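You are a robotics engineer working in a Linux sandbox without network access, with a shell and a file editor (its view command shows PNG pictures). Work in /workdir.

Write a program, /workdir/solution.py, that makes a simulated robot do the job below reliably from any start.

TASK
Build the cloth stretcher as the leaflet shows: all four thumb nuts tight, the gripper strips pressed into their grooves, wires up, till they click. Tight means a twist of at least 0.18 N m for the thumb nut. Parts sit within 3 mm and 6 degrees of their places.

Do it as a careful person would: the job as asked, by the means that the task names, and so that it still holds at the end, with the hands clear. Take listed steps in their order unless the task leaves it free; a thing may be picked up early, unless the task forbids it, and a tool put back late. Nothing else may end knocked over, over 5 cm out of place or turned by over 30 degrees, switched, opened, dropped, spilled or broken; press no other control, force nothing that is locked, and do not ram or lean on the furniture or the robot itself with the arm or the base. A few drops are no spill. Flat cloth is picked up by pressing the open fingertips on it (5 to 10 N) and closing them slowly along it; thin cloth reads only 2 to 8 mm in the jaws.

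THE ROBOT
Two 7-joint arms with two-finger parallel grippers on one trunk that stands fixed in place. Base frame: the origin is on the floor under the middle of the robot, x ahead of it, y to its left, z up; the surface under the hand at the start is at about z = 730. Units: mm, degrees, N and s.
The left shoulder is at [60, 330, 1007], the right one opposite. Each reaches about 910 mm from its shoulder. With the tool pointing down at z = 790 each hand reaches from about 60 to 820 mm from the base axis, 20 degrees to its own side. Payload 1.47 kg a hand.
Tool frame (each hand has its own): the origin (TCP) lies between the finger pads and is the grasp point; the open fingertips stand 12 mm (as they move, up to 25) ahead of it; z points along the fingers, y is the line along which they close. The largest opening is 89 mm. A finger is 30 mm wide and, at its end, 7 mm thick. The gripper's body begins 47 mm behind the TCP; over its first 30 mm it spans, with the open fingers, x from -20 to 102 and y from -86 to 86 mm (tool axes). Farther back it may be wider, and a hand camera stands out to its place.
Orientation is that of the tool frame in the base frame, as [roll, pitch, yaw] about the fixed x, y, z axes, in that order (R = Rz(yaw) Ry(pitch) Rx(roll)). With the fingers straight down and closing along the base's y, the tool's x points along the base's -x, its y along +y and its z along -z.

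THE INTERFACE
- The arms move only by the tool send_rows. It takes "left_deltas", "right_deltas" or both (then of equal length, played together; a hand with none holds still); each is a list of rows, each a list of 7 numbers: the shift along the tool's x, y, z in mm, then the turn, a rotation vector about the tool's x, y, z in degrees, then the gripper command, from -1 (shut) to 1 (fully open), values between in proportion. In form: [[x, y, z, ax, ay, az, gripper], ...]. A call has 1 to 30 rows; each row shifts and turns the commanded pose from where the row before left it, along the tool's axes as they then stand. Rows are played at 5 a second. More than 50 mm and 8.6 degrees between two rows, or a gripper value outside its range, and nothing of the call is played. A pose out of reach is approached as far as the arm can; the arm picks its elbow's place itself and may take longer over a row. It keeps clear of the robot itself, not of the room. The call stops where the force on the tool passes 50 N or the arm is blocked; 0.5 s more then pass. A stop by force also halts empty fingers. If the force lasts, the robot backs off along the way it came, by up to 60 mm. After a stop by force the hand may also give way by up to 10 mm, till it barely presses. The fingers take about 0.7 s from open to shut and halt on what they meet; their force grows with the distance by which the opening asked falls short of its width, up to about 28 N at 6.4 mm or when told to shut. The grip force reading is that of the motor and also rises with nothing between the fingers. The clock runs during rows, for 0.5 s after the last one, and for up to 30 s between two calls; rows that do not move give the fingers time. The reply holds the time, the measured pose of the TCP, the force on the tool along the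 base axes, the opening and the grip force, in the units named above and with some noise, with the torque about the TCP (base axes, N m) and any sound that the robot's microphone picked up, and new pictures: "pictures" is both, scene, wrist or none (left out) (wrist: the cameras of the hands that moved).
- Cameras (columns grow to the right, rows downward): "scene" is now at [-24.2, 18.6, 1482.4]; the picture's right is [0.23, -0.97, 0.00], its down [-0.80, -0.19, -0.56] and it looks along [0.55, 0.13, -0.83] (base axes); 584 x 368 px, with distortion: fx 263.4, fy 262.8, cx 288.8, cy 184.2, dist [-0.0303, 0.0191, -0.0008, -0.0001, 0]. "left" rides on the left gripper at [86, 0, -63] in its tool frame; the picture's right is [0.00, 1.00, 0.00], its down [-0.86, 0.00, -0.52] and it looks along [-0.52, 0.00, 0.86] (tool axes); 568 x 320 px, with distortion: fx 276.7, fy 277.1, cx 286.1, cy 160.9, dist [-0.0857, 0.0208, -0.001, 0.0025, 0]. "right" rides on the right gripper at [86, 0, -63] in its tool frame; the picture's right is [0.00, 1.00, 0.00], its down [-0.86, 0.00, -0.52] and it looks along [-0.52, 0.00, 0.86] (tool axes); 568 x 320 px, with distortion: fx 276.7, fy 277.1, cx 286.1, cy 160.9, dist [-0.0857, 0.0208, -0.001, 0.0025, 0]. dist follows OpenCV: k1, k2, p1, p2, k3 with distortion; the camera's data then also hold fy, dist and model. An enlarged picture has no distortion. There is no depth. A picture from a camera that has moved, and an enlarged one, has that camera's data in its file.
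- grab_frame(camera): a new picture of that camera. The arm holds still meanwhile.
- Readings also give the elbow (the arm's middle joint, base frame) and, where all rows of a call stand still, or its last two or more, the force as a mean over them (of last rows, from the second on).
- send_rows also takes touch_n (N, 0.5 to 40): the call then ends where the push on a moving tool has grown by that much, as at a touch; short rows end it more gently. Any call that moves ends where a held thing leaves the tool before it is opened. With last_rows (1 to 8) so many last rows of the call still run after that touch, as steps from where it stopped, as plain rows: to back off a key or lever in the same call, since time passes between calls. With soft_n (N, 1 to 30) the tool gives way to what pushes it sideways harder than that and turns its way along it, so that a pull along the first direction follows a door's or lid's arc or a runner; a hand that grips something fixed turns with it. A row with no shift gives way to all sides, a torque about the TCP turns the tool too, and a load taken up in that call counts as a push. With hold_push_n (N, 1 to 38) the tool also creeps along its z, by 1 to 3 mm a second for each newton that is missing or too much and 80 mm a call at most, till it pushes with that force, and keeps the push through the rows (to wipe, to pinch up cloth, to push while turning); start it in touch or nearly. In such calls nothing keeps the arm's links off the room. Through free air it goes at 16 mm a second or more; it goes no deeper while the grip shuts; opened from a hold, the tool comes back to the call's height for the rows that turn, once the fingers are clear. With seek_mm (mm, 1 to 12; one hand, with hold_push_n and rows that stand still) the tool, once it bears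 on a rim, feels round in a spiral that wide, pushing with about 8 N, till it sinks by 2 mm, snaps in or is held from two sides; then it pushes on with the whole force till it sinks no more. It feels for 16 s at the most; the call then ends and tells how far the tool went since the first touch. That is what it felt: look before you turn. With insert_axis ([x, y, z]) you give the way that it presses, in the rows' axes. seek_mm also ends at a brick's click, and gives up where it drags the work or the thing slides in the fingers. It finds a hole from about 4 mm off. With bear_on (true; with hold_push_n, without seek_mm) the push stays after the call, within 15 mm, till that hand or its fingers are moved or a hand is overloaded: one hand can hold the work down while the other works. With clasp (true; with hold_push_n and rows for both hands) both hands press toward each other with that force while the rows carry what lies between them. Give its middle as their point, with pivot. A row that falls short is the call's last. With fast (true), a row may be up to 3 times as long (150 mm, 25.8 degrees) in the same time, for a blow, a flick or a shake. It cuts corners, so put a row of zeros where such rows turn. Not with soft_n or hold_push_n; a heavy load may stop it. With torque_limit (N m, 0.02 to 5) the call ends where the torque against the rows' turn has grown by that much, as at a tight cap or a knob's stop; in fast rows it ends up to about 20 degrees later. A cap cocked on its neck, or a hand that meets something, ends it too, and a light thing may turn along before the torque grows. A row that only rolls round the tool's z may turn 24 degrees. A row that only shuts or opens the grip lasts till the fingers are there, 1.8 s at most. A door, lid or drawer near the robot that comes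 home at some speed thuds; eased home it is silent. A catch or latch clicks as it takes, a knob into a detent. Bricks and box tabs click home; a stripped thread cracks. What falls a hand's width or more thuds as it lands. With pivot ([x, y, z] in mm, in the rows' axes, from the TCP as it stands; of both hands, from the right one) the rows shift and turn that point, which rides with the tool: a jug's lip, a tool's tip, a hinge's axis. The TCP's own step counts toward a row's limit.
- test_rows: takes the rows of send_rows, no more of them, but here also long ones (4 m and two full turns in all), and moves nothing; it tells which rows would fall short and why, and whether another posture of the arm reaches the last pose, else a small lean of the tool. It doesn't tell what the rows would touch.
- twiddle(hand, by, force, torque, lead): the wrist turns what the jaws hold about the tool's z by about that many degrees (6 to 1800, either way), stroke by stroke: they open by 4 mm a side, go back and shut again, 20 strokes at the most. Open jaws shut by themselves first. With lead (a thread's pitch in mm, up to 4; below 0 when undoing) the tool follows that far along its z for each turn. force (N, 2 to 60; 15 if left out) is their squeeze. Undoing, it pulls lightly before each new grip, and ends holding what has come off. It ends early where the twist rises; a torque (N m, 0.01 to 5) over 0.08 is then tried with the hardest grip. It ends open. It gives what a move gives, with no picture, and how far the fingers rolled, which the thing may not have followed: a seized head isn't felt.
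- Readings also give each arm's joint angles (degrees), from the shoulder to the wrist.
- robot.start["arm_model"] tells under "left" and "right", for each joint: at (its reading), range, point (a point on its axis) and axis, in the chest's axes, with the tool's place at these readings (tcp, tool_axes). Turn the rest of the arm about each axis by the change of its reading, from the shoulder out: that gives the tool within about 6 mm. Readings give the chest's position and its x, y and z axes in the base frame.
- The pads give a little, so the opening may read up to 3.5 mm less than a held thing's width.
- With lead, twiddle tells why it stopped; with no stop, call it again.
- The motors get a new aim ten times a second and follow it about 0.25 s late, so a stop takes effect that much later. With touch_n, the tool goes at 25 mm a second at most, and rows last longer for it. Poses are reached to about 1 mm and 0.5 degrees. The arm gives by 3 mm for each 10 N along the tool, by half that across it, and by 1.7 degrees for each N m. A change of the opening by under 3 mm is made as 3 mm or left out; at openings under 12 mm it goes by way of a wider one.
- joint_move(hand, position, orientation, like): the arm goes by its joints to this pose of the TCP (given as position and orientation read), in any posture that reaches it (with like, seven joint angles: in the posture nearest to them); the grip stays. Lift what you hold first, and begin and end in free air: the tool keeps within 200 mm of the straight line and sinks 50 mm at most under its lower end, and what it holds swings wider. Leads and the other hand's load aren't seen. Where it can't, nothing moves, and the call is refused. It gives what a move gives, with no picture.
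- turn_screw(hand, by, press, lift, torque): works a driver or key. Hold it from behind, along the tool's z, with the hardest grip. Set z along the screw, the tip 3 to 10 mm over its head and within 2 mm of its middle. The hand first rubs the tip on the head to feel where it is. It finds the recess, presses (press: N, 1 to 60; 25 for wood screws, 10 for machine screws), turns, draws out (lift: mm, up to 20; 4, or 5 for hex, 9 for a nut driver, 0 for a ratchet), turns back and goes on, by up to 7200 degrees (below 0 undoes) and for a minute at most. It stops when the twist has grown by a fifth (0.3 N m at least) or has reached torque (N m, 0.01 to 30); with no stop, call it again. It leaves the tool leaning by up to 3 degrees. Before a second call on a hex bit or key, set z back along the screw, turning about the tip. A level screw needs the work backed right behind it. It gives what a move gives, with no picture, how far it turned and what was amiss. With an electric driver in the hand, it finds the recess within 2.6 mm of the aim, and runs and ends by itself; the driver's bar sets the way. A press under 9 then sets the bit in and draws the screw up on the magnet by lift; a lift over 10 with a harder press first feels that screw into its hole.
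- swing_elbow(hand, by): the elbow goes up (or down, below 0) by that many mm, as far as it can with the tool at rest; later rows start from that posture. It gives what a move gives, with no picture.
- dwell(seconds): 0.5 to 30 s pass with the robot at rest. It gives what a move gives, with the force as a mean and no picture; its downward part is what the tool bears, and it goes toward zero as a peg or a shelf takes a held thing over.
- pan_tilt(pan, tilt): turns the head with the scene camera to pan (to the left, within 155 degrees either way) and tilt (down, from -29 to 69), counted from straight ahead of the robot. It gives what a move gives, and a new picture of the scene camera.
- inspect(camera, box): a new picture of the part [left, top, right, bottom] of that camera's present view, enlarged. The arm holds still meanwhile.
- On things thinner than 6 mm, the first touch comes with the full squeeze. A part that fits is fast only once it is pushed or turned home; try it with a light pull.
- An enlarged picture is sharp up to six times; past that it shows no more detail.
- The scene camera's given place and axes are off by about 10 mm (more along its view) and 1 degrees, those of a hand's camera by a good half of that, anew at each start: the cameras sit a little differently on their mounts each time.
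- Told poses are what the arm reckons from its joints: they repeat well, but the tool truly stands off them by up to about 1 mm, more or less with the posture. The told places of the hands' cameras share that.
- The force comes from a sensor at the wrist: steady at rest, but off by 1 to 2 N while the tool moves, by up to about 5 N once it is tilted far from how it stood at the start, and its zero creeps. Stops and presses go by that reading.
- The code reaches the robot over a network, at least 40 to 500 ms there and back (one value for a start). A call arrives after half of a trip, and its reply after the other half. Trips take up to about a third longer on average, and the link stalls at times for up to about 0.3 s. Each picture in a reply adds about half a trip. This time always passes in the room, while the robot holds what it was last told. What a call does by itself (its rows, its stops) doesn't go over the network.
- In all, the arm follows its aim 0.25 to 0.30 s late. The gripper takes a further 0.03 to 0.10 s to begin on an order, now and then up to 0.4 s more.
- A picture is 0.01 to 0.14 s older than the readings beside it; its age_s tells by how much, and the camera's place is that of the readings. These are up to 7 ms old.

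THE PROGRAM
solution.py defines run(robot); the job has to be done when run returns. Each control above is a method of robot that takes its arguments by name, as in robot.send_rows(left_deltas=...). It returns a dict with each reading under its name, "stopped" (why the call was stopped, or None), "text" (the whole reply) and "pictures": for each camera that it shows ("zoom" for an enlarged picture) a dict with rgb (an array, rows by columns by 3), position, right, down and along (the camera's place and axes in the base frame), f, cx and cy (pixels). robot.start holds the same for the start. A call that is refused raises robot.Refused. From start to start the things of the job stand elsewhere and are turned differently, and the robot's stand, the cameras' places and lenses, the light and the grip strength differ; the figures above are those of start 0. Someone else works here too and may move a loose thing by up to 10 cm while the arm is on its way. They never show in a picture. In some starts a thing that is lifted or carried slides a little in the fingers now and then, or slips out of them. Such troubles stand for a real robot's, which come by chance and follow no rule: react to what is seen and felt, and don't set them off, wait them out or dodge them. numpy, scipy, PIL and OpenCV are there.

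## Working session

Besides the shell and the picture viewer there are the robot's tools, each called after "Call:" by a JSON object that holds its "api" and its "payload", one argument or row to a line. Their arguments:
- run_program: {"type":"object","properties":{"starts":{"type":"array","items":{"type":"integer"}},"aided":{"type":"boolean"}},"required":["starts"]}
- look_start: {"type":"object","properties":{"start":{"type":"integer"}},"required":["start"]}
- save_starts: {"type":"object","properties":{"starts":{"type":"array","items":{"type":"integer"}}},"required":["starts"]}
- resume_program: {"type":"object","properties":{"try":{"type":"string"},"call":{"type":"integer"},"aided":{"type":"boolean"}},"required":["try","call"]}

Start 0 reads:
time_s: 0.0
left_position: [445.8, 322.1, 999.5]
left_orientation: [-179.9, -0.1, -179.8]
left_ft_force: [0.0, 0.0, 0.0]
left_torque: [0.0, 0.0, 0.0]
left_grip_width: 89.0
left_gripper_force: 0.0
left_joint angles: [-58.2, -28.9, 50.2, 128.1, 23.0, 72.9, 161.2]
left_elbow: [35.0, 212.9, 1279.8]
right_position: [382.7, -84.1, 1069.2]
right_orientation: [-180.0, 0.0, 179.9]
right_ft_force: [0.0, 0.0, 0.0]
right_torque: [0.0, 0.0, 0.0]
right_grip_width: 89.0
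right_gripper_force: 0.0
right_joint angles: [45.8, -14.4, -7.4, 115.0, -1.8, 79.2, -140.9]
right_elbow: [48.9, -351.0, 1304.0]
chest position: [0.0, -0.1, 1007.0]
chest axes: [[1.0, 0.0, 0.0], [0.0, 1.0, 0.0], [0.0, 0.0, 1.0]]
head pan, tilt: [13.4, 55.6]
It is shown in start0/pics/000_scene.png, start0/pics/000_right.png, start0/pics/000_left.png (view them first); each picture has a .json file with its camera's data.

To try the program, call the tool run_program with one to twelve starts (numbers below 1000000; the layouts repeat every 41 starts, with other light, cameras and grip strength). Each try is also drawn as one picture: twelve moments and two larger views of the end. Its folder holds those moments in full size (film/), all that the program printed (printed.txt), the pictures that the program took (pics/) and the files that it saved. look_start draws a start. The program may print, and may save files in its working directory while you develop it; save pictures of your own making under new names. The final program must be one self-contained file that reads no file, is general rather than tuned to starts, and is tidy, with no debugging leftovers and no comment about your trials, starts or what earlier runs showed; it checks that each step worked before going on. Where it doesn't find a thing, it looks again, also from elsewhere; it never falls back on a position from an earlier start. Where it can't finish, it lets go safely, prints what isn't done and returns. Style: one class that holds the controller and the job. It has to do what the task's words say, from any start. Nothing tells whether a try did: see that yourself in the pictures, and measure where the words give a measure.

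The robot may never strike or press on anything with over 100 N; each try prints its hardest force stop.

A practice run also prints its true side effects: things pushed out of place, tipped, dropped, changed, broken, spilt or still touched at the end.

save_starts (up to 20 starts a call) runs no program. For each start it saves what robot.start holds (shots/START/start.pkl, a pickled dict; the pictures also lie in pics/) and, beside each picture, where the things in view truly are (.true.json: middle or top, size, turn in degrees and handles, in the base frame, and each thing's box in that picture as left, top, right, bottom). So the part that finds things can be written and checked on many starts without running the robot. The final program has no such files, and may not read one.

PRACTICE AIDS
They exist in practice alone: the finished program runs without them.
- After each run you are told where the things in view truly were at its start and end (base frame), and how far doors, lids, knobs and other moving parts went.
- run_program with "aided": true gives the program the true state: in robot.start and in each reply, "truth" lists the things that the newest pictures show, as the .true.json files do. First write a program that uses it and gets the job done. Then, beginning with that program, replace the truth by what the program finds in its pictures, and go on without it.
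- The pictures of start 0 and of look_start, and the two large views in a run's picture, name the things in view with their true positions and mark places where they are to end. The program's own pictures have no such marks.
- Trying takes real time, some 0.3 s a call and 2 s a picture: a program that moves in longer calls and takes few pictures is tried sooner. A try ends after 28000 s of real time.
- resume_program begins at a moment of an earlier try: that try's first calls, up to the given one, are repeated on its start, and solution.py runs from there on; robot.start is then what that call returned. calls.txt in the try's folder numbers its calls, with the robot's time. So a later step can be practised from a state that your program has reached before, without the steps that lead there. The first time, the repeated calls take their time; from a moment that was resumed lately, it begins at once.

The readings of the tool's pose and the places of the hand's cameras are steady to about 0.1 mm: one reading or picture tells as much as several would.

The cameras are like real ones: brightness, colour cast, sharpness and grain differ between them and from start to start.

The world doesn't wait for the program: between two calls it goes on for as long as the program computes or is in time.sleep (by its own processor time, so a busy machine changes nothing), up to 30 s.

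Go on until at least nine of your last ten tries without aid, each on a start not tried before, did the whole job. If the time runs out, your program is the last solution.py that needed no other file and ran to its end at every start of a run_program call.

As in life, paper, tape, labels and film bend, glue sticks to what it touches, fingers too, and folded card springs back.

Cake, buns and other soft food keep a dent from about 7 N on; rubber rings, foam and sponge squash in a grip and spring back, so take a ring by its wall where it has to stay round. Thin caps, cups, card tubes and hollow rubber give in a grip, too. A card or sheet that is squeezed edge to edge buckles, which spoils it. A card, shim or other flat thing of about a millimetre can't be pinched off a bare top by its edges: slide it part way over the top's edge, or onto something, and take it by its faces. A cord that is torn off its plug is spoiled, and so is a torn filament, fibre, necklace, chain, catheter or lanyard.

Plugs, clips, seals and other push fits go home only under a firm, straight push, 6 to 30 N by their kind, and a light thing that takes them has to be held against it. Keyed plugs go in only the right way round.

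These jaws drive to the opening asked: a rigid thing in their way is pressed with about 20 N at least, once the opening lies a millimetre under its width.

```bash
cd /workdir; ls -laR . | head -50; cat start0/pics/*.json; nproc; free -g; python3 -V
```

```text
.:
total 16
drwxr-xr-x  4 agent agent 4096 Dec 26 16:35 .
drwxr-xr-x 22 root  root  4096 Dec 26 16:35 ..
drwxr-xr-x  2 agent agent 4096 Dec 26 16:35 pics
drwxr-xr-x  3 agent agent 4096 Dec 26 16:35 start0

./pics:
total 8
drwxr-xr-x 2 agent agent 4096 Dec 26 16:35 .
drwxr-xr-x 4 agent agent 4096 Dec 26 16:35 ..

./start0:
total 12
drwxr-xr-x 3 agent agent 4096 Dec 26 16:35 .
drwxr-xr-x 4 agent agent 4096 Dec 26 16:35 ..
drwxr-xr-x 2 agent agent 4096 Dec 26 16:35 pics

./start0/pics:
total 840
drwxr-xr-x 2 agent agent   4096 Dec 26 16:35 .
drwxr-xr-x 3 agent agent   4096 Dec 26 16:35 ..
-rw-r--r-- 1 agent agent    270 Jan  1  1970 000_left.json
-rw-r--r-- 1 agent agent 283441 Jan  1  1970 000_left.png
-rw-r--r-- 1 agent agent    272 Jan  1  1970 000_right.json
-rw-r--r-- 1 agent agent 251255 Jan  1  1970 000_right.png
-rw-r--r-- 1 agent agent    273 Jan  1  1970 000_scene.json
-rw-r--r-- 1 agent agent 296311 Jan  1  1970 000_scene.png
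{"position": [359.5, 322.0, 1062.2], "right": [-0.0017, 1.0, -0.0022], "down": [0.857, 0.0026, 0.5152], "along": [0.5152, -0.001, -0.857], "f": 276.7, "cx": 286.1, "cy": 160.9, "fy": 277.1, "dist": [-0.0857, 0.0208, -0.001, 0.0025, 0], "model": "radial", "age_s": 0.029}{"position": [297.2, -84.1, 1132.7], "right": [0.0039, 1.0, 0.0006], "down": [0.8563, -0.0036, 0.5164], "along": [0.5164, -0.0015, -0.8563], "f": 276.7, "cx": 286.1, "cy": 160.9, "fy": 277.1, "dist": [-0.0857, 0.0208, -0.001, 0.0025, 0], "model": "radial", "age_s": 0.047}{"position": [-24.2, 18.6, 1482.4], "right": [0.2322, -0.9727, 0.0], "down": [-0.8029, -0.1917, -0.5644], "along": [0.549, 0.1311, -0.8255], "f": 263.4, "cx": 288.8, "cy": 184.2, "fy": 262.8, "dist": [-0.0303, 0.0191, -0.0008, -0.0001, 0], "model": "radial", "age_s": 0.03}2
               total        used        free      shared  buff/cache   available
Mem:               3           0           3           0           0           3
Swap:              0           0           0
Python 3.13.15
```

View /workdir/start0/pics/000_scene.png

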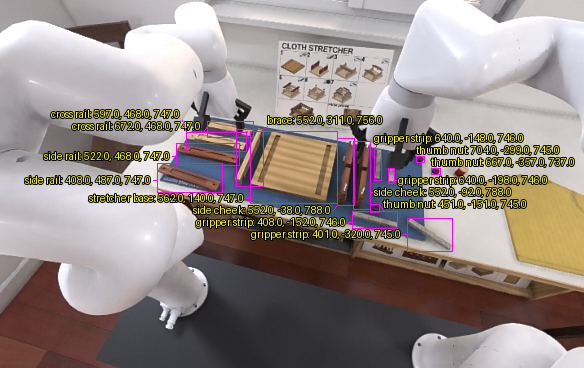

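View /workdir/start0/pics/000_right.png

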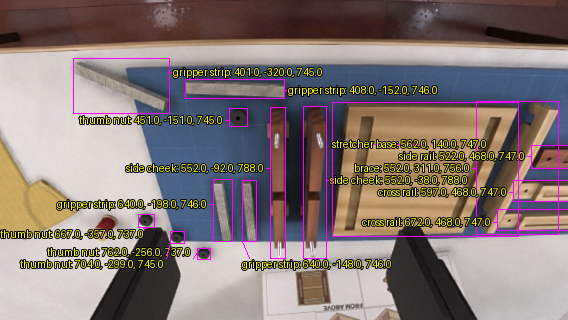

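View /workdir/start0/pics/000_left.png

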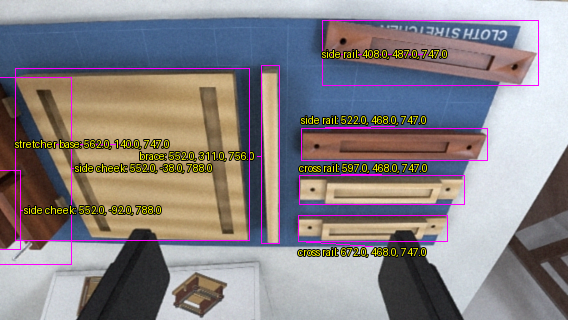

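Call:
{"api": "save_starts", "payload": {
  "starts": [0,1,2,3,4,5,6,7,8,9,10,11,12,13,14,15,16,17,18,19]
}}

```text
shots/0: start.pkl, pics/000_scene.true.json, pics/000_right.true.json, pics/000_left.true.json
shots/1: start.pkl, pics/000_scene.true.json, pics/000_right.true.json, pics/000_left.true.json
shots/2: start.pkl, pics/000_scene.true.json, pics/000_right.true.json, pics/000_left.true.json
shots/3: start.pkl, pics/000_scene.true.json, pics/000_right.true.json, pics/000_left.true.json
shots/4: start.pkl, pics/000_scene.true.json, pics/000_right.true.json, pics/000_left.true.json
shots/5: start.pkl, pics/000_scene.true.json, pics/000_right.true.json, pics/000_left.true.json
shots/6: start.pkl, pics/000_scene.true.json, pics/000_right.true.json, pics/000_left.true.json
shots/7: start.pkl, pics/000_scene.true.json, pics/000_right.true.json, pics/000_left.true.json
shots/8: start.pkl, pics/000_scene.true.json, pics/000_right.true.json, pics/000_left.true.json
shots/9: start.pkl, pics/000_scene.true.json, pics/000_right.true.json, pics/000_left.true.json
shots/10: start.pkl, pics/000_scene.true.json, pics/000_right.true.json, pics/000_left.true.json
shots/11: start.pkl, pics/000_scene.true.json, pics/000_right.true.json, pics/000_left.true.json
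shots/12: start.pkl, pics/000_scene.true.json, pics/000_right.true.json, pics/000_left.true.json
shots/13: start.pkl, pics/000_scene.true.json, pics/000_right.true.json, pics/000_left.true.json
shots/14: start.pkl, pics/000_scene.true.json, pics/000_right.true.json, pics/000_left.true.json
shots/15: start.pkl, pics/000_scene.true.json, pics/000_right.true.json, pics/000_left.true.json
shots/16: start.pkl, pics/000_scene.true.json, pics/000_right.true.json, pics/000_left.true.json
shots/17: start.pkl, pics/000_scene.true.json, pics/000_right.true.json, pics/000_left.true.json
shots/18: start.pkl, pics/000_scene.true.json, pics/000_right.true.json, pics/000_left.true.json
shots/19: start.pkl, pics/000_scene.true.json, pics/000_right.true.json, pics/000_left.true.json
```

Call:
{"api": "look_start", "payload": {
  "start": 1
}}

```text
time_s: 0.0
left_position: [435.0, 158.2, 1047.7]
left_orientation: [179.9, 0.2, -179.8]
left_ft_force: [0.0, 0.0, 0.0]
left_torque: [0.0, 0.0, 0.0]
left_grip_width: 88.8
left_gripper_force: 0.0
left_joint angles: [39.9, -13.5, -13.5, 117.4, -3.4, 75.6, -152.2]
left_elbow: [54.1, 351.1, 1304.1]
right_position: [410.2, -214.6, 1065.9]
right_orientation: [-180.0, 0.1, 180.0]
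right_ft_force: [0.0, 0.0, 0.0]
right_torque: [0.0, 0.0, 0.0]
right_grip_width: 88.8
right_gripper_force: 0.1
right_joint angles: [78.7, -34.2, -45.2, 120.8, -23.6, 85.2, -139.0]
right_elbow: [70.0, -469.0, 1270.0]
chest position: [0.1, 0.1, 1007.0]
chest axes: [[1.0, -0.0002, 0.0], [0.0002, 1.0, 0.0], [0.0, 0.0, 1.0]]
head pan, tilt: [-13.7, 56.7]
pictures: runs/002_start1/pics/000_scene.png, runs/002_start1/pics/000_right.png, runs/002_start1/pics/000_left.png
```

```bash
cd /workdir; ls -R shots/0 runs; cat shots/0/pics/000_scene.true.json; echo; cat shots/0/pics/000_right.true.json; echo; python3 -c "
import pickle
s=pickle.load(open('shots/0/start.pkl','rb'))
for k,v in s.items():
    if k=='pictures':
        for c,p in v.items(): print(c,{a:(b.shape if hasattr(b,'shape') else b) for a,b in p.items()})
    else: print(k,':',v)
"
```

```text
runs:
002_start1

runs/002_start1:
pics

runs/002_start1/pics:
000_left.json
000_left.png
000_right.json
000_right.png
000_scene.json
000_scene.png

shots/0:
pics
start.pkl

shots/0/pics:
000_left.json
000_left.png
000_left.true.json
000_right.json
000_right.png
000_right.true.json
000_scene.json
000_scene.png
000_scene.true.json
{"time_s": 0.0, "things": [{"name": "side cheek", "centre": [552.0, -38.0, 788.0], "size": [230.0, 18.0, 100.0], "yaw": 0.0, "tilt": 0, "foot_top_z": [738.0, 838.0], "box": [337, 138, 354, 205]}, {"name": "side cheek", "centre": [552.0, -92.0, 788.0], "size": [230.0, 18.0, 100.0], "yaw": 0.0, "tilt": 0, "foot_top_z": [738.0, 838.0], "box": [353, 141, 370, 209]}, {"name": "brace", "centre": [552.0, 311.0, 756.0], "size": [250.0, 16.0, 36.0], "yaw": 0.0, "tilt": 0, "foot_top_z": [738.0, 774.0], "box": [236, 129, 263, 186]}, {"name": "cross rail", "centre": [672.0, 468.0, 747.0], "size": [236.0, 36.0, 18.0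], "yaw": -90.0, "tilt": 0, "foot_top_z": [738.0, 756.0], "box": [207, 121, 253, 137]}, {"name": "cross rail", "centre": [597.0, 468.0, 747.0], "size": [236.0, 36.0, 18.0], "yaw": -90.0, "tilt": 0, "foot_top_z": [738.0, 756.0], "box": [186, 132, 246, 151]}, {"name": "side rail", "centre": [522.0, 468.0, 747.0], "size": [236.0, 36.0, 18.0], "yaw": -90.0, "tilt": 0, "foot_top_z": [738.0, 756.0], "box": [176, 143, 239, 165]}, {"name": "side rail", "centre": [408.0, 487.0, 747.0], "size": [236.0, 36.0, 18.0], "yaw": 84.0, "tilt": 0, "foot_top_z": [738.0, 756.0], "box": [157, 163, 222, 192]}, {"name": "thumb nut", "centre": [667.0, -357.0, 737.0], "size": [26.0, 26.0, 14.0], "yaw": 74.0, "tilt": 0, "foot_top_z": [730.0, 744.0], "box": [431, 168, 440, 174]}, {"name": "thumb nut", "centre": [451.0, -151.0, 745.0], "size": [26.0, 26.0, 14.0], "yaw": 92.0, "tilt": 0, "foot_top_z": [738.0, 752.0], "box": [370, 204, 379, 212]}, {"name": "thumb nut", "centre": [762.0, -256.0, 737.0], "size": [26.0, 26.0, 14.0], "yaw": -173.0, "tilt": 0, "foot_top_z": [730.0, 744.0]}, {"name": "thumb nut", "centre": [704.0, -299.0, 745.0], "size": [26.0, 26.0, 14.0], "yaw": -172.0, "tilt": 0, "foot_top_z": [738.0, 752.0], "box": [416, 156, 424, 162]}, {"name": "gripper strip", "centre": [640.0, -148.0, 746.0], "size": [140.0, 16.0, 16.0], "yaw": 0.0, "tilt": 0, "foot_top_z": [738.0, 753.0], "box": [374, 149, 381, 180]}, {"name": "gripper strip", "centre": [640.0, -198.0, 746.0], "size": [140.0, 16.0, 16.0], "yaw": 0.0, "tilt": 0, "foot_top_z": [738.0, 753.0], "box": [388, 168, 394, 183]}, {"name": "gripper strip", "centre": [401.0, -320.0, 745.0], "size": [140.0, 16.0, 16.0], "yaw": -113.0, "tilt": 6, "foot_top_z": [730.0, 760.0], "box": [407, 218, 452, 251]}, {"name": "gripper strip", "centre": [408.0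, -152.0, 746.0], "size": [140.0, 16.0, 16.0], "yaw": -93.0, "tilt": 0, "foot_top_z": [738.0, 753.0], "box": [352, 211, 397, 228]}, {"name": "stretcher base", "centre": [562.0, 140.0, 747.0], "size": [260.0, 260.0, 18.0], "yaw": -90.0, "tilt": 0, "foot_top_z": [738.0, 756.0], "box": [250, 131, 337, 203]}]}
{"time_s": 0.0, "things": [{"name": "side cheek", "centre": [552.0, -38.0, 788.0], "size": [230.0, 18.0, 100.0], "yaw": 0.0, "tilt": 0, "foot_top_z": [738.0, 838.0], "box": [303, 106, 326, 258]}, {"name": "side cheek", "centre": [552.0, -92.0, 788.0], "size": [230.0, 18.0, 100.0], "yaw": 0.0, "tilt": 0, "foot_top_z": [738.0, 838.0], "box": [270, 107, 285, 258]}, {"name": "brace", "centre": [552.0, 311.0, 756.0], "size": [250.0, 16.0, 36.0], "yaw": 0.0, "tilt": 0, "foot_top_z": [738.0, 774.0], "box": [476, 101, 558, 234]}, {"name": "cross rail", "centre": [672.0, 468.0, 747.0], "size": [236.0, 36.0, 18.0], "yaw": -90.0, "tilt": 0, "foot_top_z": [738.0, 756.0], "box": [497, 209, 581, 230]}, {"name": "cross rail", "centre": [597.0, 468.0, 747.0], "size": [236.0, 36.0, 18.0], "yaw": -90.0, "tilt": 0, "foot_top_z": [738.0, 756.0], "box": [513, 180, 582, 201]}, {"name": "side rail", "centre": [522.0, 468.0, 747.0], "size": [236.0, 36.0, 18.0], "yaw": -90.0, "tilt": 0, "foot_top_z": [738.0, 756.0], "box": [531, 145, 582, 168]}, {"name": "side rail", "centre": [408.0, 487.0, 747.0], "size": [236.0, 36.0, 18.0], "yaw": 84.0, "tilt": 0, "foot_top_z": [738.0, 756.0]}, {"name": "thumb nut", "centre": [667.0, -357.0, 737.0], "size": [26.0, 26.0, 14.0], "yaw": 74.0, "tilt": 0, "foot_top_z": [730.0, 744.0], "box": [138, 214, 154, 227]}, {"name": "thumb nut", "centre": [451.0, -151.0, 745.0], "size": [26.0, 26.0, 14.0], "yaw": 92.0, "tilt": 0, "foot_top_z": [738.0, 752.0], "box": [229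, 108, 247, 126]}, {"name": "thumb nut", "centre": [762.0, -256.0, 737.0], "size": [26.0, 26.0, 14.0], "yaw": -173.0, "tilt": 0, "foot_top_z": [730.0, 744.0], "box": [197, 248, 210, 259]}, {"name": "thumb nut", "centre": [704.0, -299.0, 745.0], "size": [26.0, 26.0, 14.0], "yaw": -172.0, "tilt": 0, "foot_top_z": [738.0, 752.0], "box": [170, 231, 184, 243]}, {"name": "gripper strip", "centre": [640.0, -148.0, 746.0], "size": [140.0, 16.0, 16.0], "yaw": 0.0, "tilt": 0, "foot_top_z": [738.0, 753.0], "box": [242, 180, 256, 241]}, {"name": "gripper strip", "centre": [640.0, -198.0, 746.0], "size": [140.0, 16.0, 16.0], "yaw": 0.0, "tilt": 0, "foot_top_z": [738.0, 753.0], "box": [213, 179, 232, 241]}, {"name": "gripper strip", "centre": [401.0, -320.0, 745.0], "size": [140.0, 16.0, 16.0], "yaw": -113.0, "tilt": 6, "foot_top_z": [730.0, 760.0], "box": [73, 58, 169, 113]}, {"name": "gripper strip", "centre": [408.0, -152.0, 746.0], "size": [140.0, 16.0, 16.0], "yaw": -93.0, "tilt": 0, "foot_top_z": [738.0, 753.0], "box": [185, 79, 284, 98]}, {"name": "stretcher base", "centre": [562.0, 140.0, 747.0], "size": [260.0, 260.0, 18.0], "yaw": -90.0, "tilt": 0, "foot_top_z": [738.0, 756.0], "box": [332, 102, 518, 236]}]}
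stopped : None
text : time_s: 0.0
left_position: [445.8, 322.1, 999.5]
left_orientation: [-179.9, -0.1, -179.8]
left_ft_force: [0.0, 0.0, 0.0]
left_torque: [0.0, 0.0, 0.0]
left_grip_width: 89.0
left_gripper_force: 0.0
left_joint angles: [-58.2, -28.9, 50.2, 128.1, 23.0, 72.9, 161.2]
left_elbow: [35.0, 212.9, 1279.8]
right_position: [382.7, -84.1, 1069.2]
right_orientation: [-180.0, 0.0, 179.9]
right_ft_force: [0.0, 0.0, 0.0]
right_torque: [0.0, 0.0, 0.0]
right_grip_width: 89.0
right_gripper_force: 0.0
right_joint angles: [45.8, -14.4, -7.4, 115.0, -1.8, 79.2, -140.9]
right_elbow: [48.9, -351.0, 1304.0]
chest position: [0.0, -0.1, 1007.0]
chest axes: [[1.0, 0.0, 0.0], [0.0, 1.0, 0.0], [0.0, 0.0, 1.0]]
head pan, tilt: [13.4, 55.6]
time_s : 0.0
left_position : [445.8, 322.1, 999.5]
left_orientation : [-179.9, -0.1, -179.8]
left_ft_force : [0.0, 0.0, 0.0]
left_torque : [0.0, 0.0, 0.0]
left_grip_width : 89.0
left_gripper_force : 0.0
left_joint angles : [-58.2, -28.9, 50.2, 128.1, 23.0, 72.9, 161.2]
left_elbow : [35.0, 212.9, 1279.8]
right_position : [382.7, -84.1, 1069.2]
right_orientation : [-180.0, 0.0, 179.9]
right_ft_force : [0.0, 0.0, 0.0]
right_torque : [0.0, 0.0, 0.0]
right_grip_width : 89.0
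right_gripper_force : 0.0
right_joint angles : [45.8, -14.4, -7.4, 115.0, -1.8, 79.2, -140.9]
right_elbow : [48.9, -351.0, 1304.0]
chest position : [0.0, -0.1, 1007.0]
chest axes : [[1.0, 0.0, 0.0], [0.0, 1.0, 0.0], [0.0, 0.0, 1.0]]
head pan, tilt : [13.4, 55.6]
scene {'position': (3,), 'right': (3,), 'down': (3,), 'along': (3,), 'f': 263.4, 'cx': 288.8, 'cy': 184.2, 'fy': 262.8, 'dist': (5,), 'model': 'radial', 'age_s': 0.03, 'rgb': (368, 584, 3)}
right {'position': (3,), 'right': (3,), 'down': (3,), 'along': (3,), 'f': 276.7, 'cx': 286.1, 'cy': 160.9, 'fy': 277.1, 'dist': (5,), 'model': 'radial', 'age_s': 0.047, 'rgb': (320, 568, 3)}
left {'position': (3,), 'right': (3,), 'down': (3,), 'along': (3,), 'f': 276.7, 'cx': 286.1, 'cy': 160.9, 'fy': 277.1, 'dist': (5,), 'model': 'radial', 'age_s': 0.029, 'rgb': (320, 568, 3)}
arm_model : {'left': {'at': [-58.18, -28.92, 50.15, 128.12, 22.96, 72.86, 161.2], 'range': [[-175.0, 175.0], [-116.0, 118.0], [-175.0, 175.0], [-3.0, 181.0], [-175.0, 175.0], [-95.0, 178.0], [-175.0, 175.0]], 'point': [[60.0, 330.0, 0.0], [60.0, 330.0, 0.0], [-14.7, 209.6, 256.5], [35.1, 213.4, 272.7], [374.2, 298.0, 239.4], [374.2, 298.0, 239.4], [446.0, 322.5, 142.2]], 'axis': [[0.0, 0.0, -1.0], [-0.8497, 0.5272, 0.0], [0.255, 0.4109, -0.8753], [-0.1902, 0.9088, 0.3713], [-0.9033, -0.3101, 0.2965], [-0.3252, 0.9457, -0.0014], [0.0014, 0.002, 1.0]], 'slides': [False, False, False, False, False, False, False], 'tcp': [445.8, 322.2, -7.6], 'tool_axes': [[-1.0, -0.0031, 0.0014], [-0.0031, 1.0, -0.002], [-0.0014, -0.002, -1.0]]}, 'right': {'at': [45.84, -14.38, -7.43, 115.01, -1.84, 79.24, -140.89], 'range': [[-175.0, 175.0], [-116.0, 118.0], [-175.0, 175.0], [-3.0, 181.0], [-175.0, 175.0], [-95.0, 178.0], [-175.0, 175.0]], 'point': [[60.0, -330.0, 0.0], [60.0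, -330.0, 0.0], [9.3, -382.2, 283.8], [49.3, -350.8, 296.7], [323.7, -131.9, 309.0], [323.7, -131.9, 309.0], [382.7, -84.1, 212.0]], 'axis': [[0.0, 0.0, 1.0], [-0.7174, 0.6967, 0.0], [-0.173, -0.1782, 0.9687], [-0.6241, 0.7807, 0.0321], [0.7637, 0.6181, -0.1864], [-0.6291, 0.7774, 0.0006], [-0.0002, 0.0007, -1.0]], 'slides': [False, False, False, False, False, False, False], 'tcp': [382.7, -84.0, 62.2], 'tool_axes': [[-1.0, 0.0022, 0.0002], [0.0022, 1.0, 0.0007], [-0.0002, 0.0007, -1.0]]}}
```

View /workdir/runs/002_start1/pics/000_scene.png

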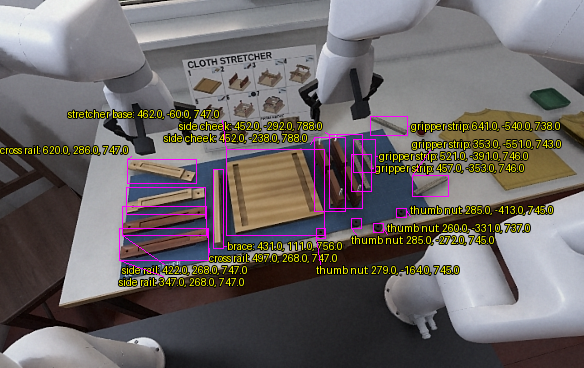

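```bash
cd /workdir; cat > solution.py <<'E'
import numpy as np
def run(robot):
    r=robot.inspect(camera="scene", box=[180,45,320,133]); print(r['text'])
    r=robot.inspect(camera="scene", box=[180,50,255,100])
    r=robot.inspect(camera="scene", box=[245,45,320,95])
    r=robot.inspect(camera="scene", box=[185,85,260,135])
    r=robot.inspect(camera="scene", box=[245,80,320,130])
    r=robot.inspect(camera="scene", box=[290,125,400,215])
    print({k:(v if k!='rgb' else v.shape) for k,v in r['pictures']['zoom'].items()})
    print(dir(robot))
E
python3 - <<'E'
import json,glob
for s in range(20):
    th={}
    for c in ['scene','left','right']:
        for t in json.load(open(f'/workdir/shots/{s}/pics/000_{c}.true.json'))['things']:
            th[(t['name'],tuple(t['centre']))]=t
    print('START',s,len(th))
    for t in th.values():
        print('   ',t['name'],t['centre'],t['size'] if s==0 or t['name'] in('stretcher base',) else '',t['yaw'],t['tilt'],t['foot_top_z']) if s<6 or t['name'] in('stretcher base',) else None
E
```

```text
START 0 16
    side cheek [552.0, -38.0, 788.0] [230.0, 18.0, 100.0] 0.0 0 [738.0, 838.0]
    side cheek [552.0, -92.0, 788.0] [230.0, 18.0, 100.0] 0.0 0 [738.0, 838.0]
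    brace [552.0, 311.0, 756.0] [250.0, 16.0, 36.0] 0.0 0 [738.0, 774.0]
    cross rail [672.0, 468.0, 747.0] [236.0, 36.0, 18.0] -90.0 0 [738.0, 756.0]
    cross rail [597.0, 468.0, 747.0] [236.0, 36.0, 18.0] -90.0 0 [738.0, 756.0]
    side rail [522.0, 468.0, 747.0] [236.0, 36.0, 18.0] -90.0 0 [738.0, 756.0]
    side rail [408.0, 487.0, 747.0] [236.0, 36.0, 18.0] 84.0 0 [738.0, 756.0]
    thumb nut [667.0, -357.0, 737.0] [26.0, 26.0, 14.0] 74.0 0 [730.0, 744.0]
    thumb nut [451.0, -151.0, 745.0] [26.0, 26.0, 14.0] 92.0 0 [738.0, 752.0]
    thumb nut [762.0, -256.0, 737.0] [26.0, 26.0, 14.0] -173.0 0 [730.0, 744.0]
    thumb nut [704.0, -299.0, 745.0] [26.0, 26.0, 14.0] -172.0 0 [738.0, 752.0]
    gripper strip [640.0, -148.0, 746.0] [140.0, 16.0, 16.0] 0.0 0 [738.0, 753.0]
    gripper strip [640.0, -198.0, 746.0] [140.0, 16.0, 16.0] 0.0 0 [738.0, 753.0]
    gripper strip [401.0, -320.0, 745.0] [140.0, 16.0, 16.0] -113.0 6 [730.0, 760.0]
    gripper strip [408.0, -152.0, 746.0] [140.0, 16.0, 16.0] -93.0 0 [738.0, 753.0]
    stretcher base [562.0, 140.0, 747.0] [260.0, 260.0, 18.0] -90.0 0 [738.0, 756.0]
START 1 16
    side cheek [452.0, -238.0, 788.0]  0.0 0 [738.0, 838.0]
    side cheek [452.0, -292.0, 788.0]  0.0 0 [738.0, 838.0]
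    brace [431.0, 111.0, 756.0]  -4.0 0 [738.0, 774.0]
    cross rail [620.0, 286.0, 747.0]  -117.0 0 [738.0, 756.0]
    cross rail [497.0, 268.0, 747.0]  -90.0 0 [738.0, 756.0]
    side rail [422.0, 268.0, 747.0]  -90.0 0 [738.0, 756.0]
    side rail [347.0, 268.0, 747.0]  -90.0 0 [738.0, 756.0]
    thumb nut [279.0, -164.0, 745.0]  41.0 0 [738.0, 752.0]
    thumb nut [285.0, -413.0, 745.0]  -169.0 0 [738.0, 752.0]
    thumb nut [285.0, -272.0, 745.0]  180.0 0 [738.0, 752.0]
    thumb nut [260.0, -331.0, 737.0]  75.0 0 [730.0, 744.0]
    gripper strip [457.0, -353.0, 746.0]  -2.0 0 [738.0, 753.0]
    gripper strip [521.0, -391.0, 746.0]  2.0 0 [738.0, 753.0]
    gripper strip [641.0, -540.0, 738.0]  -139.0 0 [730.0, 745.0]
    gripper strip [353.0, -551.0, 743.0]  -75.0 4 [730.0, 756.0]
    stretcher base [462.0, -60.0, 747.0] [260.0, 260.0, 18.0] -90.0 0 [738.0, 756.0]
START 2 16
    side cheek [552.0, -38.0, 788.0]  0.0 0 [738.0, 838.0]
    side cheek [552.0, -92.0, 788.0]  0.0 0 [738.0, 838.0]
    brace [552.0, 311.0, 756.0]  0.0 0 [738.0, 774.0]
    cross rail [758.0, 492.0, 745.0]  130.0 4 [730.0, 760.0]
    cross rail [619.0, 464.0, 747.0]  90.0 0 [738.0, 756.0]
    side rail [522.0, 468.0, 747.0]  -90.0 0 [738.0, 756.0]
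    side rail [430.0, 486.0, 747.0]  77.0 0 [738.0, 756.0]
    thumb nut [367.0, -253.0, 739.0]  23.0 17 [727.0, 751.0]
    thumb nut [483.0, -215.0, 745.0]  178.0 0 [738.0, 752.0]
    thumb nut [695.0, -360.0, 737.0]  12.0 0 [730.0, 744.0]
    thumb nut [787.0, -163.0, 737.0]  9.0 0 [730.0, 744.0]
    gripper strip [610.0, -152.0, 746.0]  10.0 0 [738.0, 753.0]
    gripper strip [640.0, -198.0, 746.0]  0.0 0 [738.0, 753.0]
    gripper strip [394.0, -106.0, 746.0]  81.0 0 [738.0, 753.0]
    gripper strip [507.0, -315.0, 744.0]  170.0 21 [730.0, 759.0]
    stretcher base [562.0, 140.0, 747.0] [260.0, 260.0, 18.0] -90.0 0 [738.0, 756.0]
START 3 16
    side cheek [652.0, -138.0, 788.0]  0.0 0 [738.0, 838.0]
    side cheek [652.0, -192.0, 788.0]  0.0 0 [738.0, 838.0]
    brace [652.0, 211.0, 756.0]  0.0 0 [738.0, 774.0]
    cross rail [798.0, 417.0, 747.0]  64.0 0 [738.0, 756.0]
    cross rail [697.0, 368.0, 747.0]  -90.0 0 [738.0, 756.0]
    side rail [622.0, 368.0, 747.0]  -90.0 0 [738.0, 756.0]
    side rail [529.0, 390.0, 747.0]  88.0 0 [738.0, 756.0]
    thumb nut [460.0, -28.0, 737.0]  36.0 0 [730.0, 744.0]
    thumb nut [574.0, -332.0, 745.0]  -10.0 0 [738.0, 752.0]
    thumb nut [557.0, -421.0, 742.0]  5.0 90 [725.0, 759.0]
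    thumb nut [824.0, -116.0, 745.0]  97.0 0 [738.0, 752.0]
    gripper strip [740.0, -248.0, 746.0]  0.0 0 [738.0, 753.0]
    gripper strip [740.0, -298.0, 746.0]  0.0 0 [738.0, 753.0]
    gripper strip [484.0, -131.0, 746.0]  98.0 0 [738.0, 753.0]
    gripper strip [739.0, -406.0, 746.0]  -138.0 0 [738.0, 753.0]
    stretcher base [662.0, 40.0, 747.0] [260.0, 260.0, 18.0] -90.0 0 [738.0, 756.0]
START 4 16
    side cheek [552.0, -138.0, 788.0]  0.0 0 [738.0, 838.0]
    side cheek [552.0, -192.0, 788.0]  0.0 0 [738.0, 838.0]
    brace [552.0, 211.0, 756.0]  0.0 0 [738.0, 774.0]
    cross rail [672.0, 368.0, 747.0]  -90.0 0 [738.0, 756.0]
    cross rail [597.0, 368.0, 747.0]  -90.0 0 [738.0, 756.0]
    side rail [511.0, 377.0, 747.0]  86.0 0 [738.0, 756.0]
    side rail [447.0, 368.0, 747.0]  -90.0 0 [738.0, 756.0]
    thumb nut [408.0, -171.0, 745.0]  106.0 0 [738.0, 752.0]
    thumb nut [586.0, -338.0, 745.0]  -66.0 0 [738.0, 752.0]
    thumb nut [764.0, -250.0, 737.0]  111.0 0 [730.0, 744.0]
    thumb nut [403.0, -364.0, 745.0]  1.0 0 [738.0, 752.0]
    gripper strip [640.0, -248.0, 746.0]  0.0 0 [738.0, 753.0]
    gripper strip [640.0, -298.0, 746.0]  0.0 0 [738.0, 753.0]
    gripper strip [464.0, -248.0, 746.0]  0.0 0 [738.0, 753.0]
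    gripper strip [809.0, -387.0, 738.0]  136.0 0 [730.0, 745.0]
    stretcher base [562.0, 40.0, 747.0] [260.0, 260.0, 18.0] -90.0 0 [738.0, 756.0]
START 5 16
    side cheek [652.0, -188.0, 788.0]  0.0 0 [738.0, 838.0]
    side cheek [652.0, -242.0, 788.0]  0.0 0 [738.0, 838.0]
    brace [652.0, 161.0, 756.0]  0.0 0 [738.0, 774.0]
    cross rail [870.0, 380.0, 744.0]  119.0 4 [730.0, 758.0]
    cross rail [697.0, 318.0, 747.0]  -90.0 0 [738.0, 756.0]
    side rail [622.0, 318.0, 747.0]  -90.0 0 [738.0, 756.0]
    side rail [547.0, 318.0, 747.0]  -90.0 0 [738.0, 756.0]
    thumb nut [464.0, -234.0, 737.0]  -110.0 0 [730.0, 744.0]
    thumb nut [909.0, -274.0, 737.0]  -38.0 0 [730.0, 744.0]
    thumb nut [505.0, -456.0, 745.0]  -122.0 0 [738.0, 752.0]
    thumb nut [691.0, -513.0, 737.0]  112.0 0 [730.0, 744.0]
    gripper strip [740.0, -298.0, 746.0]  0.0 0 [738.0, 753.0]
    gripper strip [740.0, -348.0, 746.0]  0.0 0 [738.0, 753.0]
    gripper strip [487.0, -338.0, 746.0]  -96.0 0 [738.0, 753.0]
    gripper strip [831.0, -489.0, 738.0]  -178.0 0 [730.0, 745.0]
    stretcher base [662.0, -10.0, 747.0] [260.0, 260.0, 18.0] -90.0 0 [738.0, 756.0]
START 6 16
    stretcher base [612.0, 40.0, 747.0] [260.0, 260.0, 18.0] -90.0 0 [738.0, 756.0]
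START 7 16
    stretcher base [512.0, 90.0, 747.0] [260.0, 260.0, 18.0] -90.0 0 [738.0, 756.0]
START 8 16
    stretcher base [412.0, -10.0, 747.0] [260.0, 260.0, 18.0] -90.0 0 [738.0, 756.0]
START 9 16
    stretcher base [612.0, 90.0, 747.0] [260.0, 260.0, 18.0] -90.0 0 [738.0, 756.0]
START 10 16
    stretcher base [612.0, 40.0, 747.0] [260.0, 260.0, 18.0] -90.0 0 [738.0, 756.0]
START 11 16
    stretcher base [612.0, 190.0, 747.0] [260.0, 260.0, 18.0] -90.0 0 [738.0, 756.0]
START 12 16
START 13 16
    stretcher base [662.0, 140.0, 747.0] [260.0, 260.0, 18.0] -90.0 0 [738.0, 756.0]
START 14 16
    stretcher base [512.0, 40.0, 747.0] [260.0, 260.0, 18.0] -90.0 0 [738.0, 756.0]
START 15 16
    stretcher base [512.0, 90.0, 747.0] [260.0, 260.0, 18.0] -90.0 0 [738.0, 756.0]
START 16 16
START 17 16
    stretcher base [662.0, 40.0, 747.0] [260.0, 260.0, 18.0] -90.0 0 [738.0, 756.0]
START 18 16
    stretcher base [512.0, 40.0, 747.0] [260.0, 260.0, 18.0] -90.0 0 [738.0, 756.0]
START 19 16
    stretcher base [662.0, -10.0, 747.0] [260.0, 260.0, 18.0] -90.0 0 [738.0, 756.0]
```

Call:
{"api": "run_program", "payload": {
  "starts": [1]
}}

```text
start 1: the program ran to its end; ended at 1 s after 6 calls; force stops 0; side effects: none; picture: runs/003_start1/film.png
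truly, at the start (base frame, mm): side cheek middle [452.0, -238.0, 788.0], turned 0.0 degrees; side cheek middle [452.0, -292.0, 788.0], turned 0.0 degrees; brace middle [431.0, 111.0, 756.0], turned -4.0 degrees; cross rail middle [620.0, 286.0, 747.0], turned -117.0 degrees; cross rail middle [497.0, 268.0, 747.0], turned -90.0 degrees; side rail middle [422.0, 268.0, 747.0], turned -90.0 degrees; side rail middle [347.0, 268.0, 747.0], turned -90.0 degrees; thumb nut middle [279.0, -164.0, 745.0], turned 41.0 degrees; thumb nut middle [285.0, -413.0, 745.0], turned -169.0 degrees; thumb nut middle [285.0, -272.0, 745.0], turned 180.0 degrees; thumb nut middle [260.0, -331.0, 737.0], turned 75.0 degrees; gripper strip middle [457.0, -353.0, 746.0], turned -2.0 degrees; gripper strip middle [521.0, -391.0, 746.0], turned 2.0 degrees; gripper strip middle [641.0, -540.0, 738.0], turned -139.0 degrees; gripper strip middle [353.0, -551.0, 743.0], turned -75.0 degrees; stretcher base middle [462.0, -60.0, 747.0], turned -90.0 degrees
truly, at the end (base frame, mm): side cheek middle [452.0, -238.0, 788.0], turned 0.0 degrees; side cheek middle [452.0, -292.0, 788.0], turned 0.0 degrees; brace middle [431.0, 111.0, 756.0], turned -4.0 degrees; cross rail middle [620.0, 286.0, 747.0], turned -117.0 degrees; cross rail middle [497.0, 268.0, 747.0], turned -90.0 degrees; side rail middle [422.0, 268.0, 747.0], turned -90.0 degrees; side rail middle [347.0, 268.0, 747.0], turned -90.0 degrees; thumb nut middle [279.0, -164.0, 745.0], turned 41.0 degrees; thumb nut middle [285.0, -413.0, 745.0], turned -169.0 degrees; thumb nut middle [285.0, -272.0, 745.0], turned 180.0 degrees; thumb nut middle [260.0, -331.0, 737.0], turned 75.0 degrees; gripper strip middle [457.0,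 -353.0, 746.0], turned -2.0 degrees; gripper strip middle [521.0, -391.0, 746.0], turned 2.0 degrees; gripper strip middle [641.0, -540.0, 738.0], turned -139.0 degrees; gripper strip middle [353.0, -551.0, 743.0], turned -75.0 degrees; stretcher base middle [462.0, -60.0, 747.0], turned -90.0 degrees
4.14 times; it has an f, cx and cy of its own
{'position': array([ -25.6,  -18.5, 1480.8]), 'right': array([-0.2362, -0.9717,  0.    ]), 'down': array([-0.8123,  0.1975, -0.5488]), 'along': array([ 0.5332, -0.1296, -0.836 ]), 'f': 1142.3, 'cx': 59.9, 'cy': 244.7, 'age_s': 0.049, 'rgb': (372, 584, 3)}
['Refused', '__class__', '__delattr__', '__dict__', '__dir__', '__doc__', '__eq__', '__firstlineno__', '__format__', '__ge__', '__getattr__', '__getattribute__', '__getstate__', '__gt__', '__hash__', '__init__', '__init_subclass__', '__le__', '__lt__', '__module__', '__ne__', '__new__', '__reduce__', '__reduce_ex__', '__repr__', '__setattr__', '__sizeof__', '__static_attributes__', '__str__', '__subclasshook__', '__weakref__', '_answer', '_n', 'start']
```

```bash
cd /workdir; ls -R runs/003_start1; cat runs/003_start1/calls.txt
```

```text
runs/003_start1:
calls.txt
film
film.png
pics
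printed.txt
solution.py

runs/003_start1/film:
00_0s.png
01_0s.png
02_0s.png
03_0s.png
04_0s.png
05_0s.png
06_1s.png
07_1s.png
08_1s.png
09_1s.png
10_1s.png
11_1s.png

runs/003_start1/pics:
000_left.json
000_left.png
000_right.json
000_right.png
000_scene.json
000_scene.png
001_zoom.json
001_zoom.png
002_zoom.json
002_zoom.png
003_zoom.json
003_zoom.png
004_zoom.json
004_zoom.png
005_zoom.json
005_zoom.png
006_zoom.json
006_zoom.png
1 0.1 s inspect
2 0.2 s inspect
3 0.3 s inspect
4 0.5 s inspect
5 0.6 s inspect
6 0.7 s inspect
```

View /workdir/runs/003_start1/film.png

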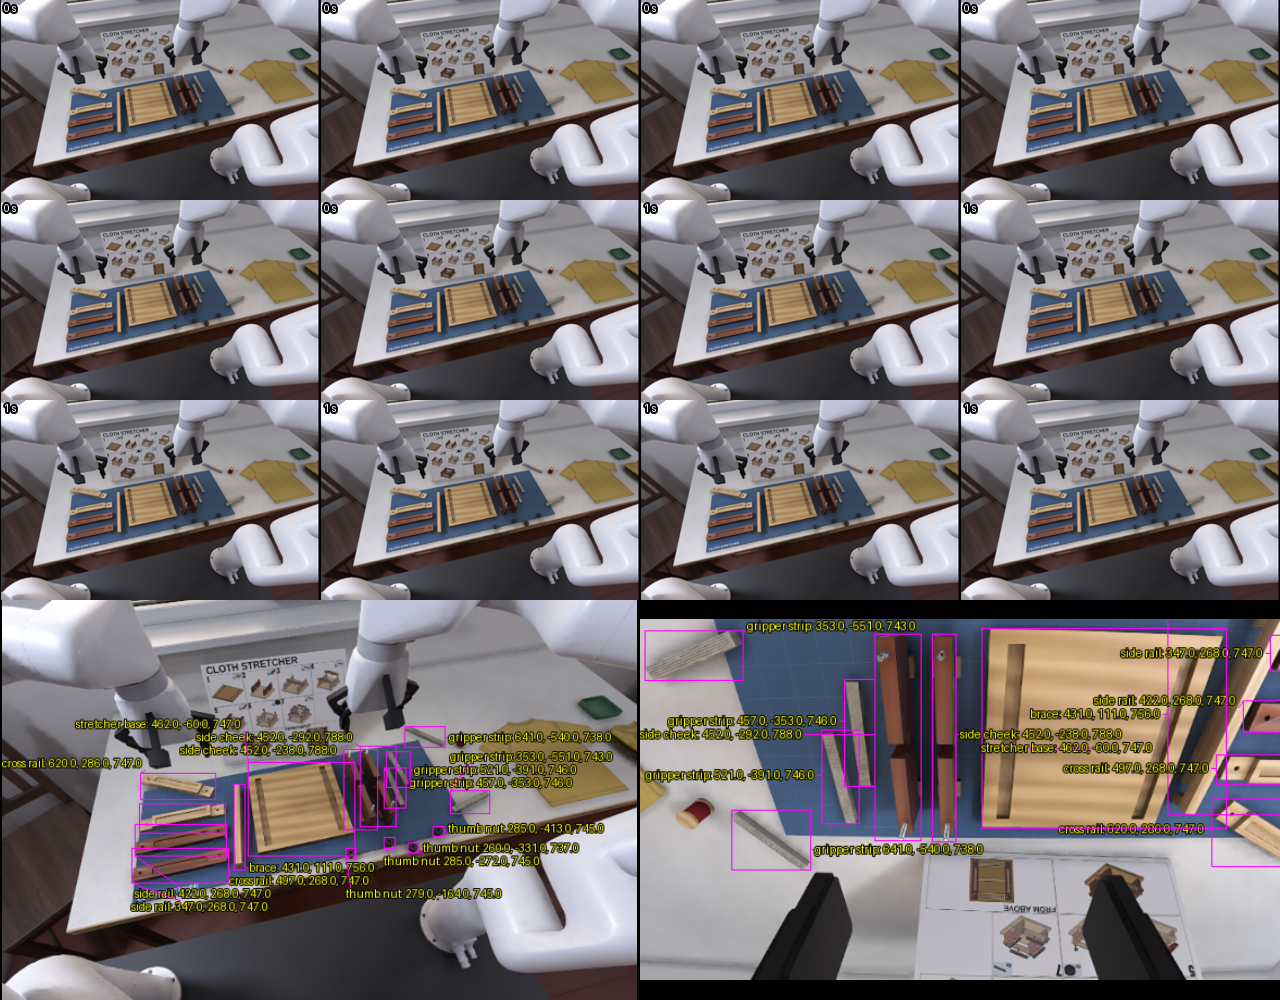

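```bash
cd /workdir; mkdir -p v; cat > mont.py <<'E'
import sys,cv2,numpy as np
def mont(files,out,cols=2,scale=1.0):
    ims=[cv2.imread(f) if isinstance(f,str) else f for f in files]
    if scale!=1: ims=[cv2.resize(i,None,fx=scale,fy=scale,interpolation=cv2.INTER_CUBIC if scale>1 else cv2.INTER_AREA) for i in ims]
    H=max(i.shape[0] for i in ims);W=max(i.shape[1] for i in ims)
    rows=(len(ims)+cols-1)//cols
    M=np.zeros((rows*H,cols*W,3),np.uint8)
    for k,i in enumerate(ims):
        M[k//cols*H:k//cols*H+i.shape[0],k%cols*W:k%cols*W+i.shape[1]]=i
    cv2.imwrite(out,M)
if __name__=='__main__':
    mont(sys.argv[4:],sys.argv[1],int(sys.argv[2]),float(sys.argv[3]))
E
python3 mont.py v/a.png 2 1.2 runs/003_start1/pics/00[1-6]_zoom.png
```

```text
(no output)
```

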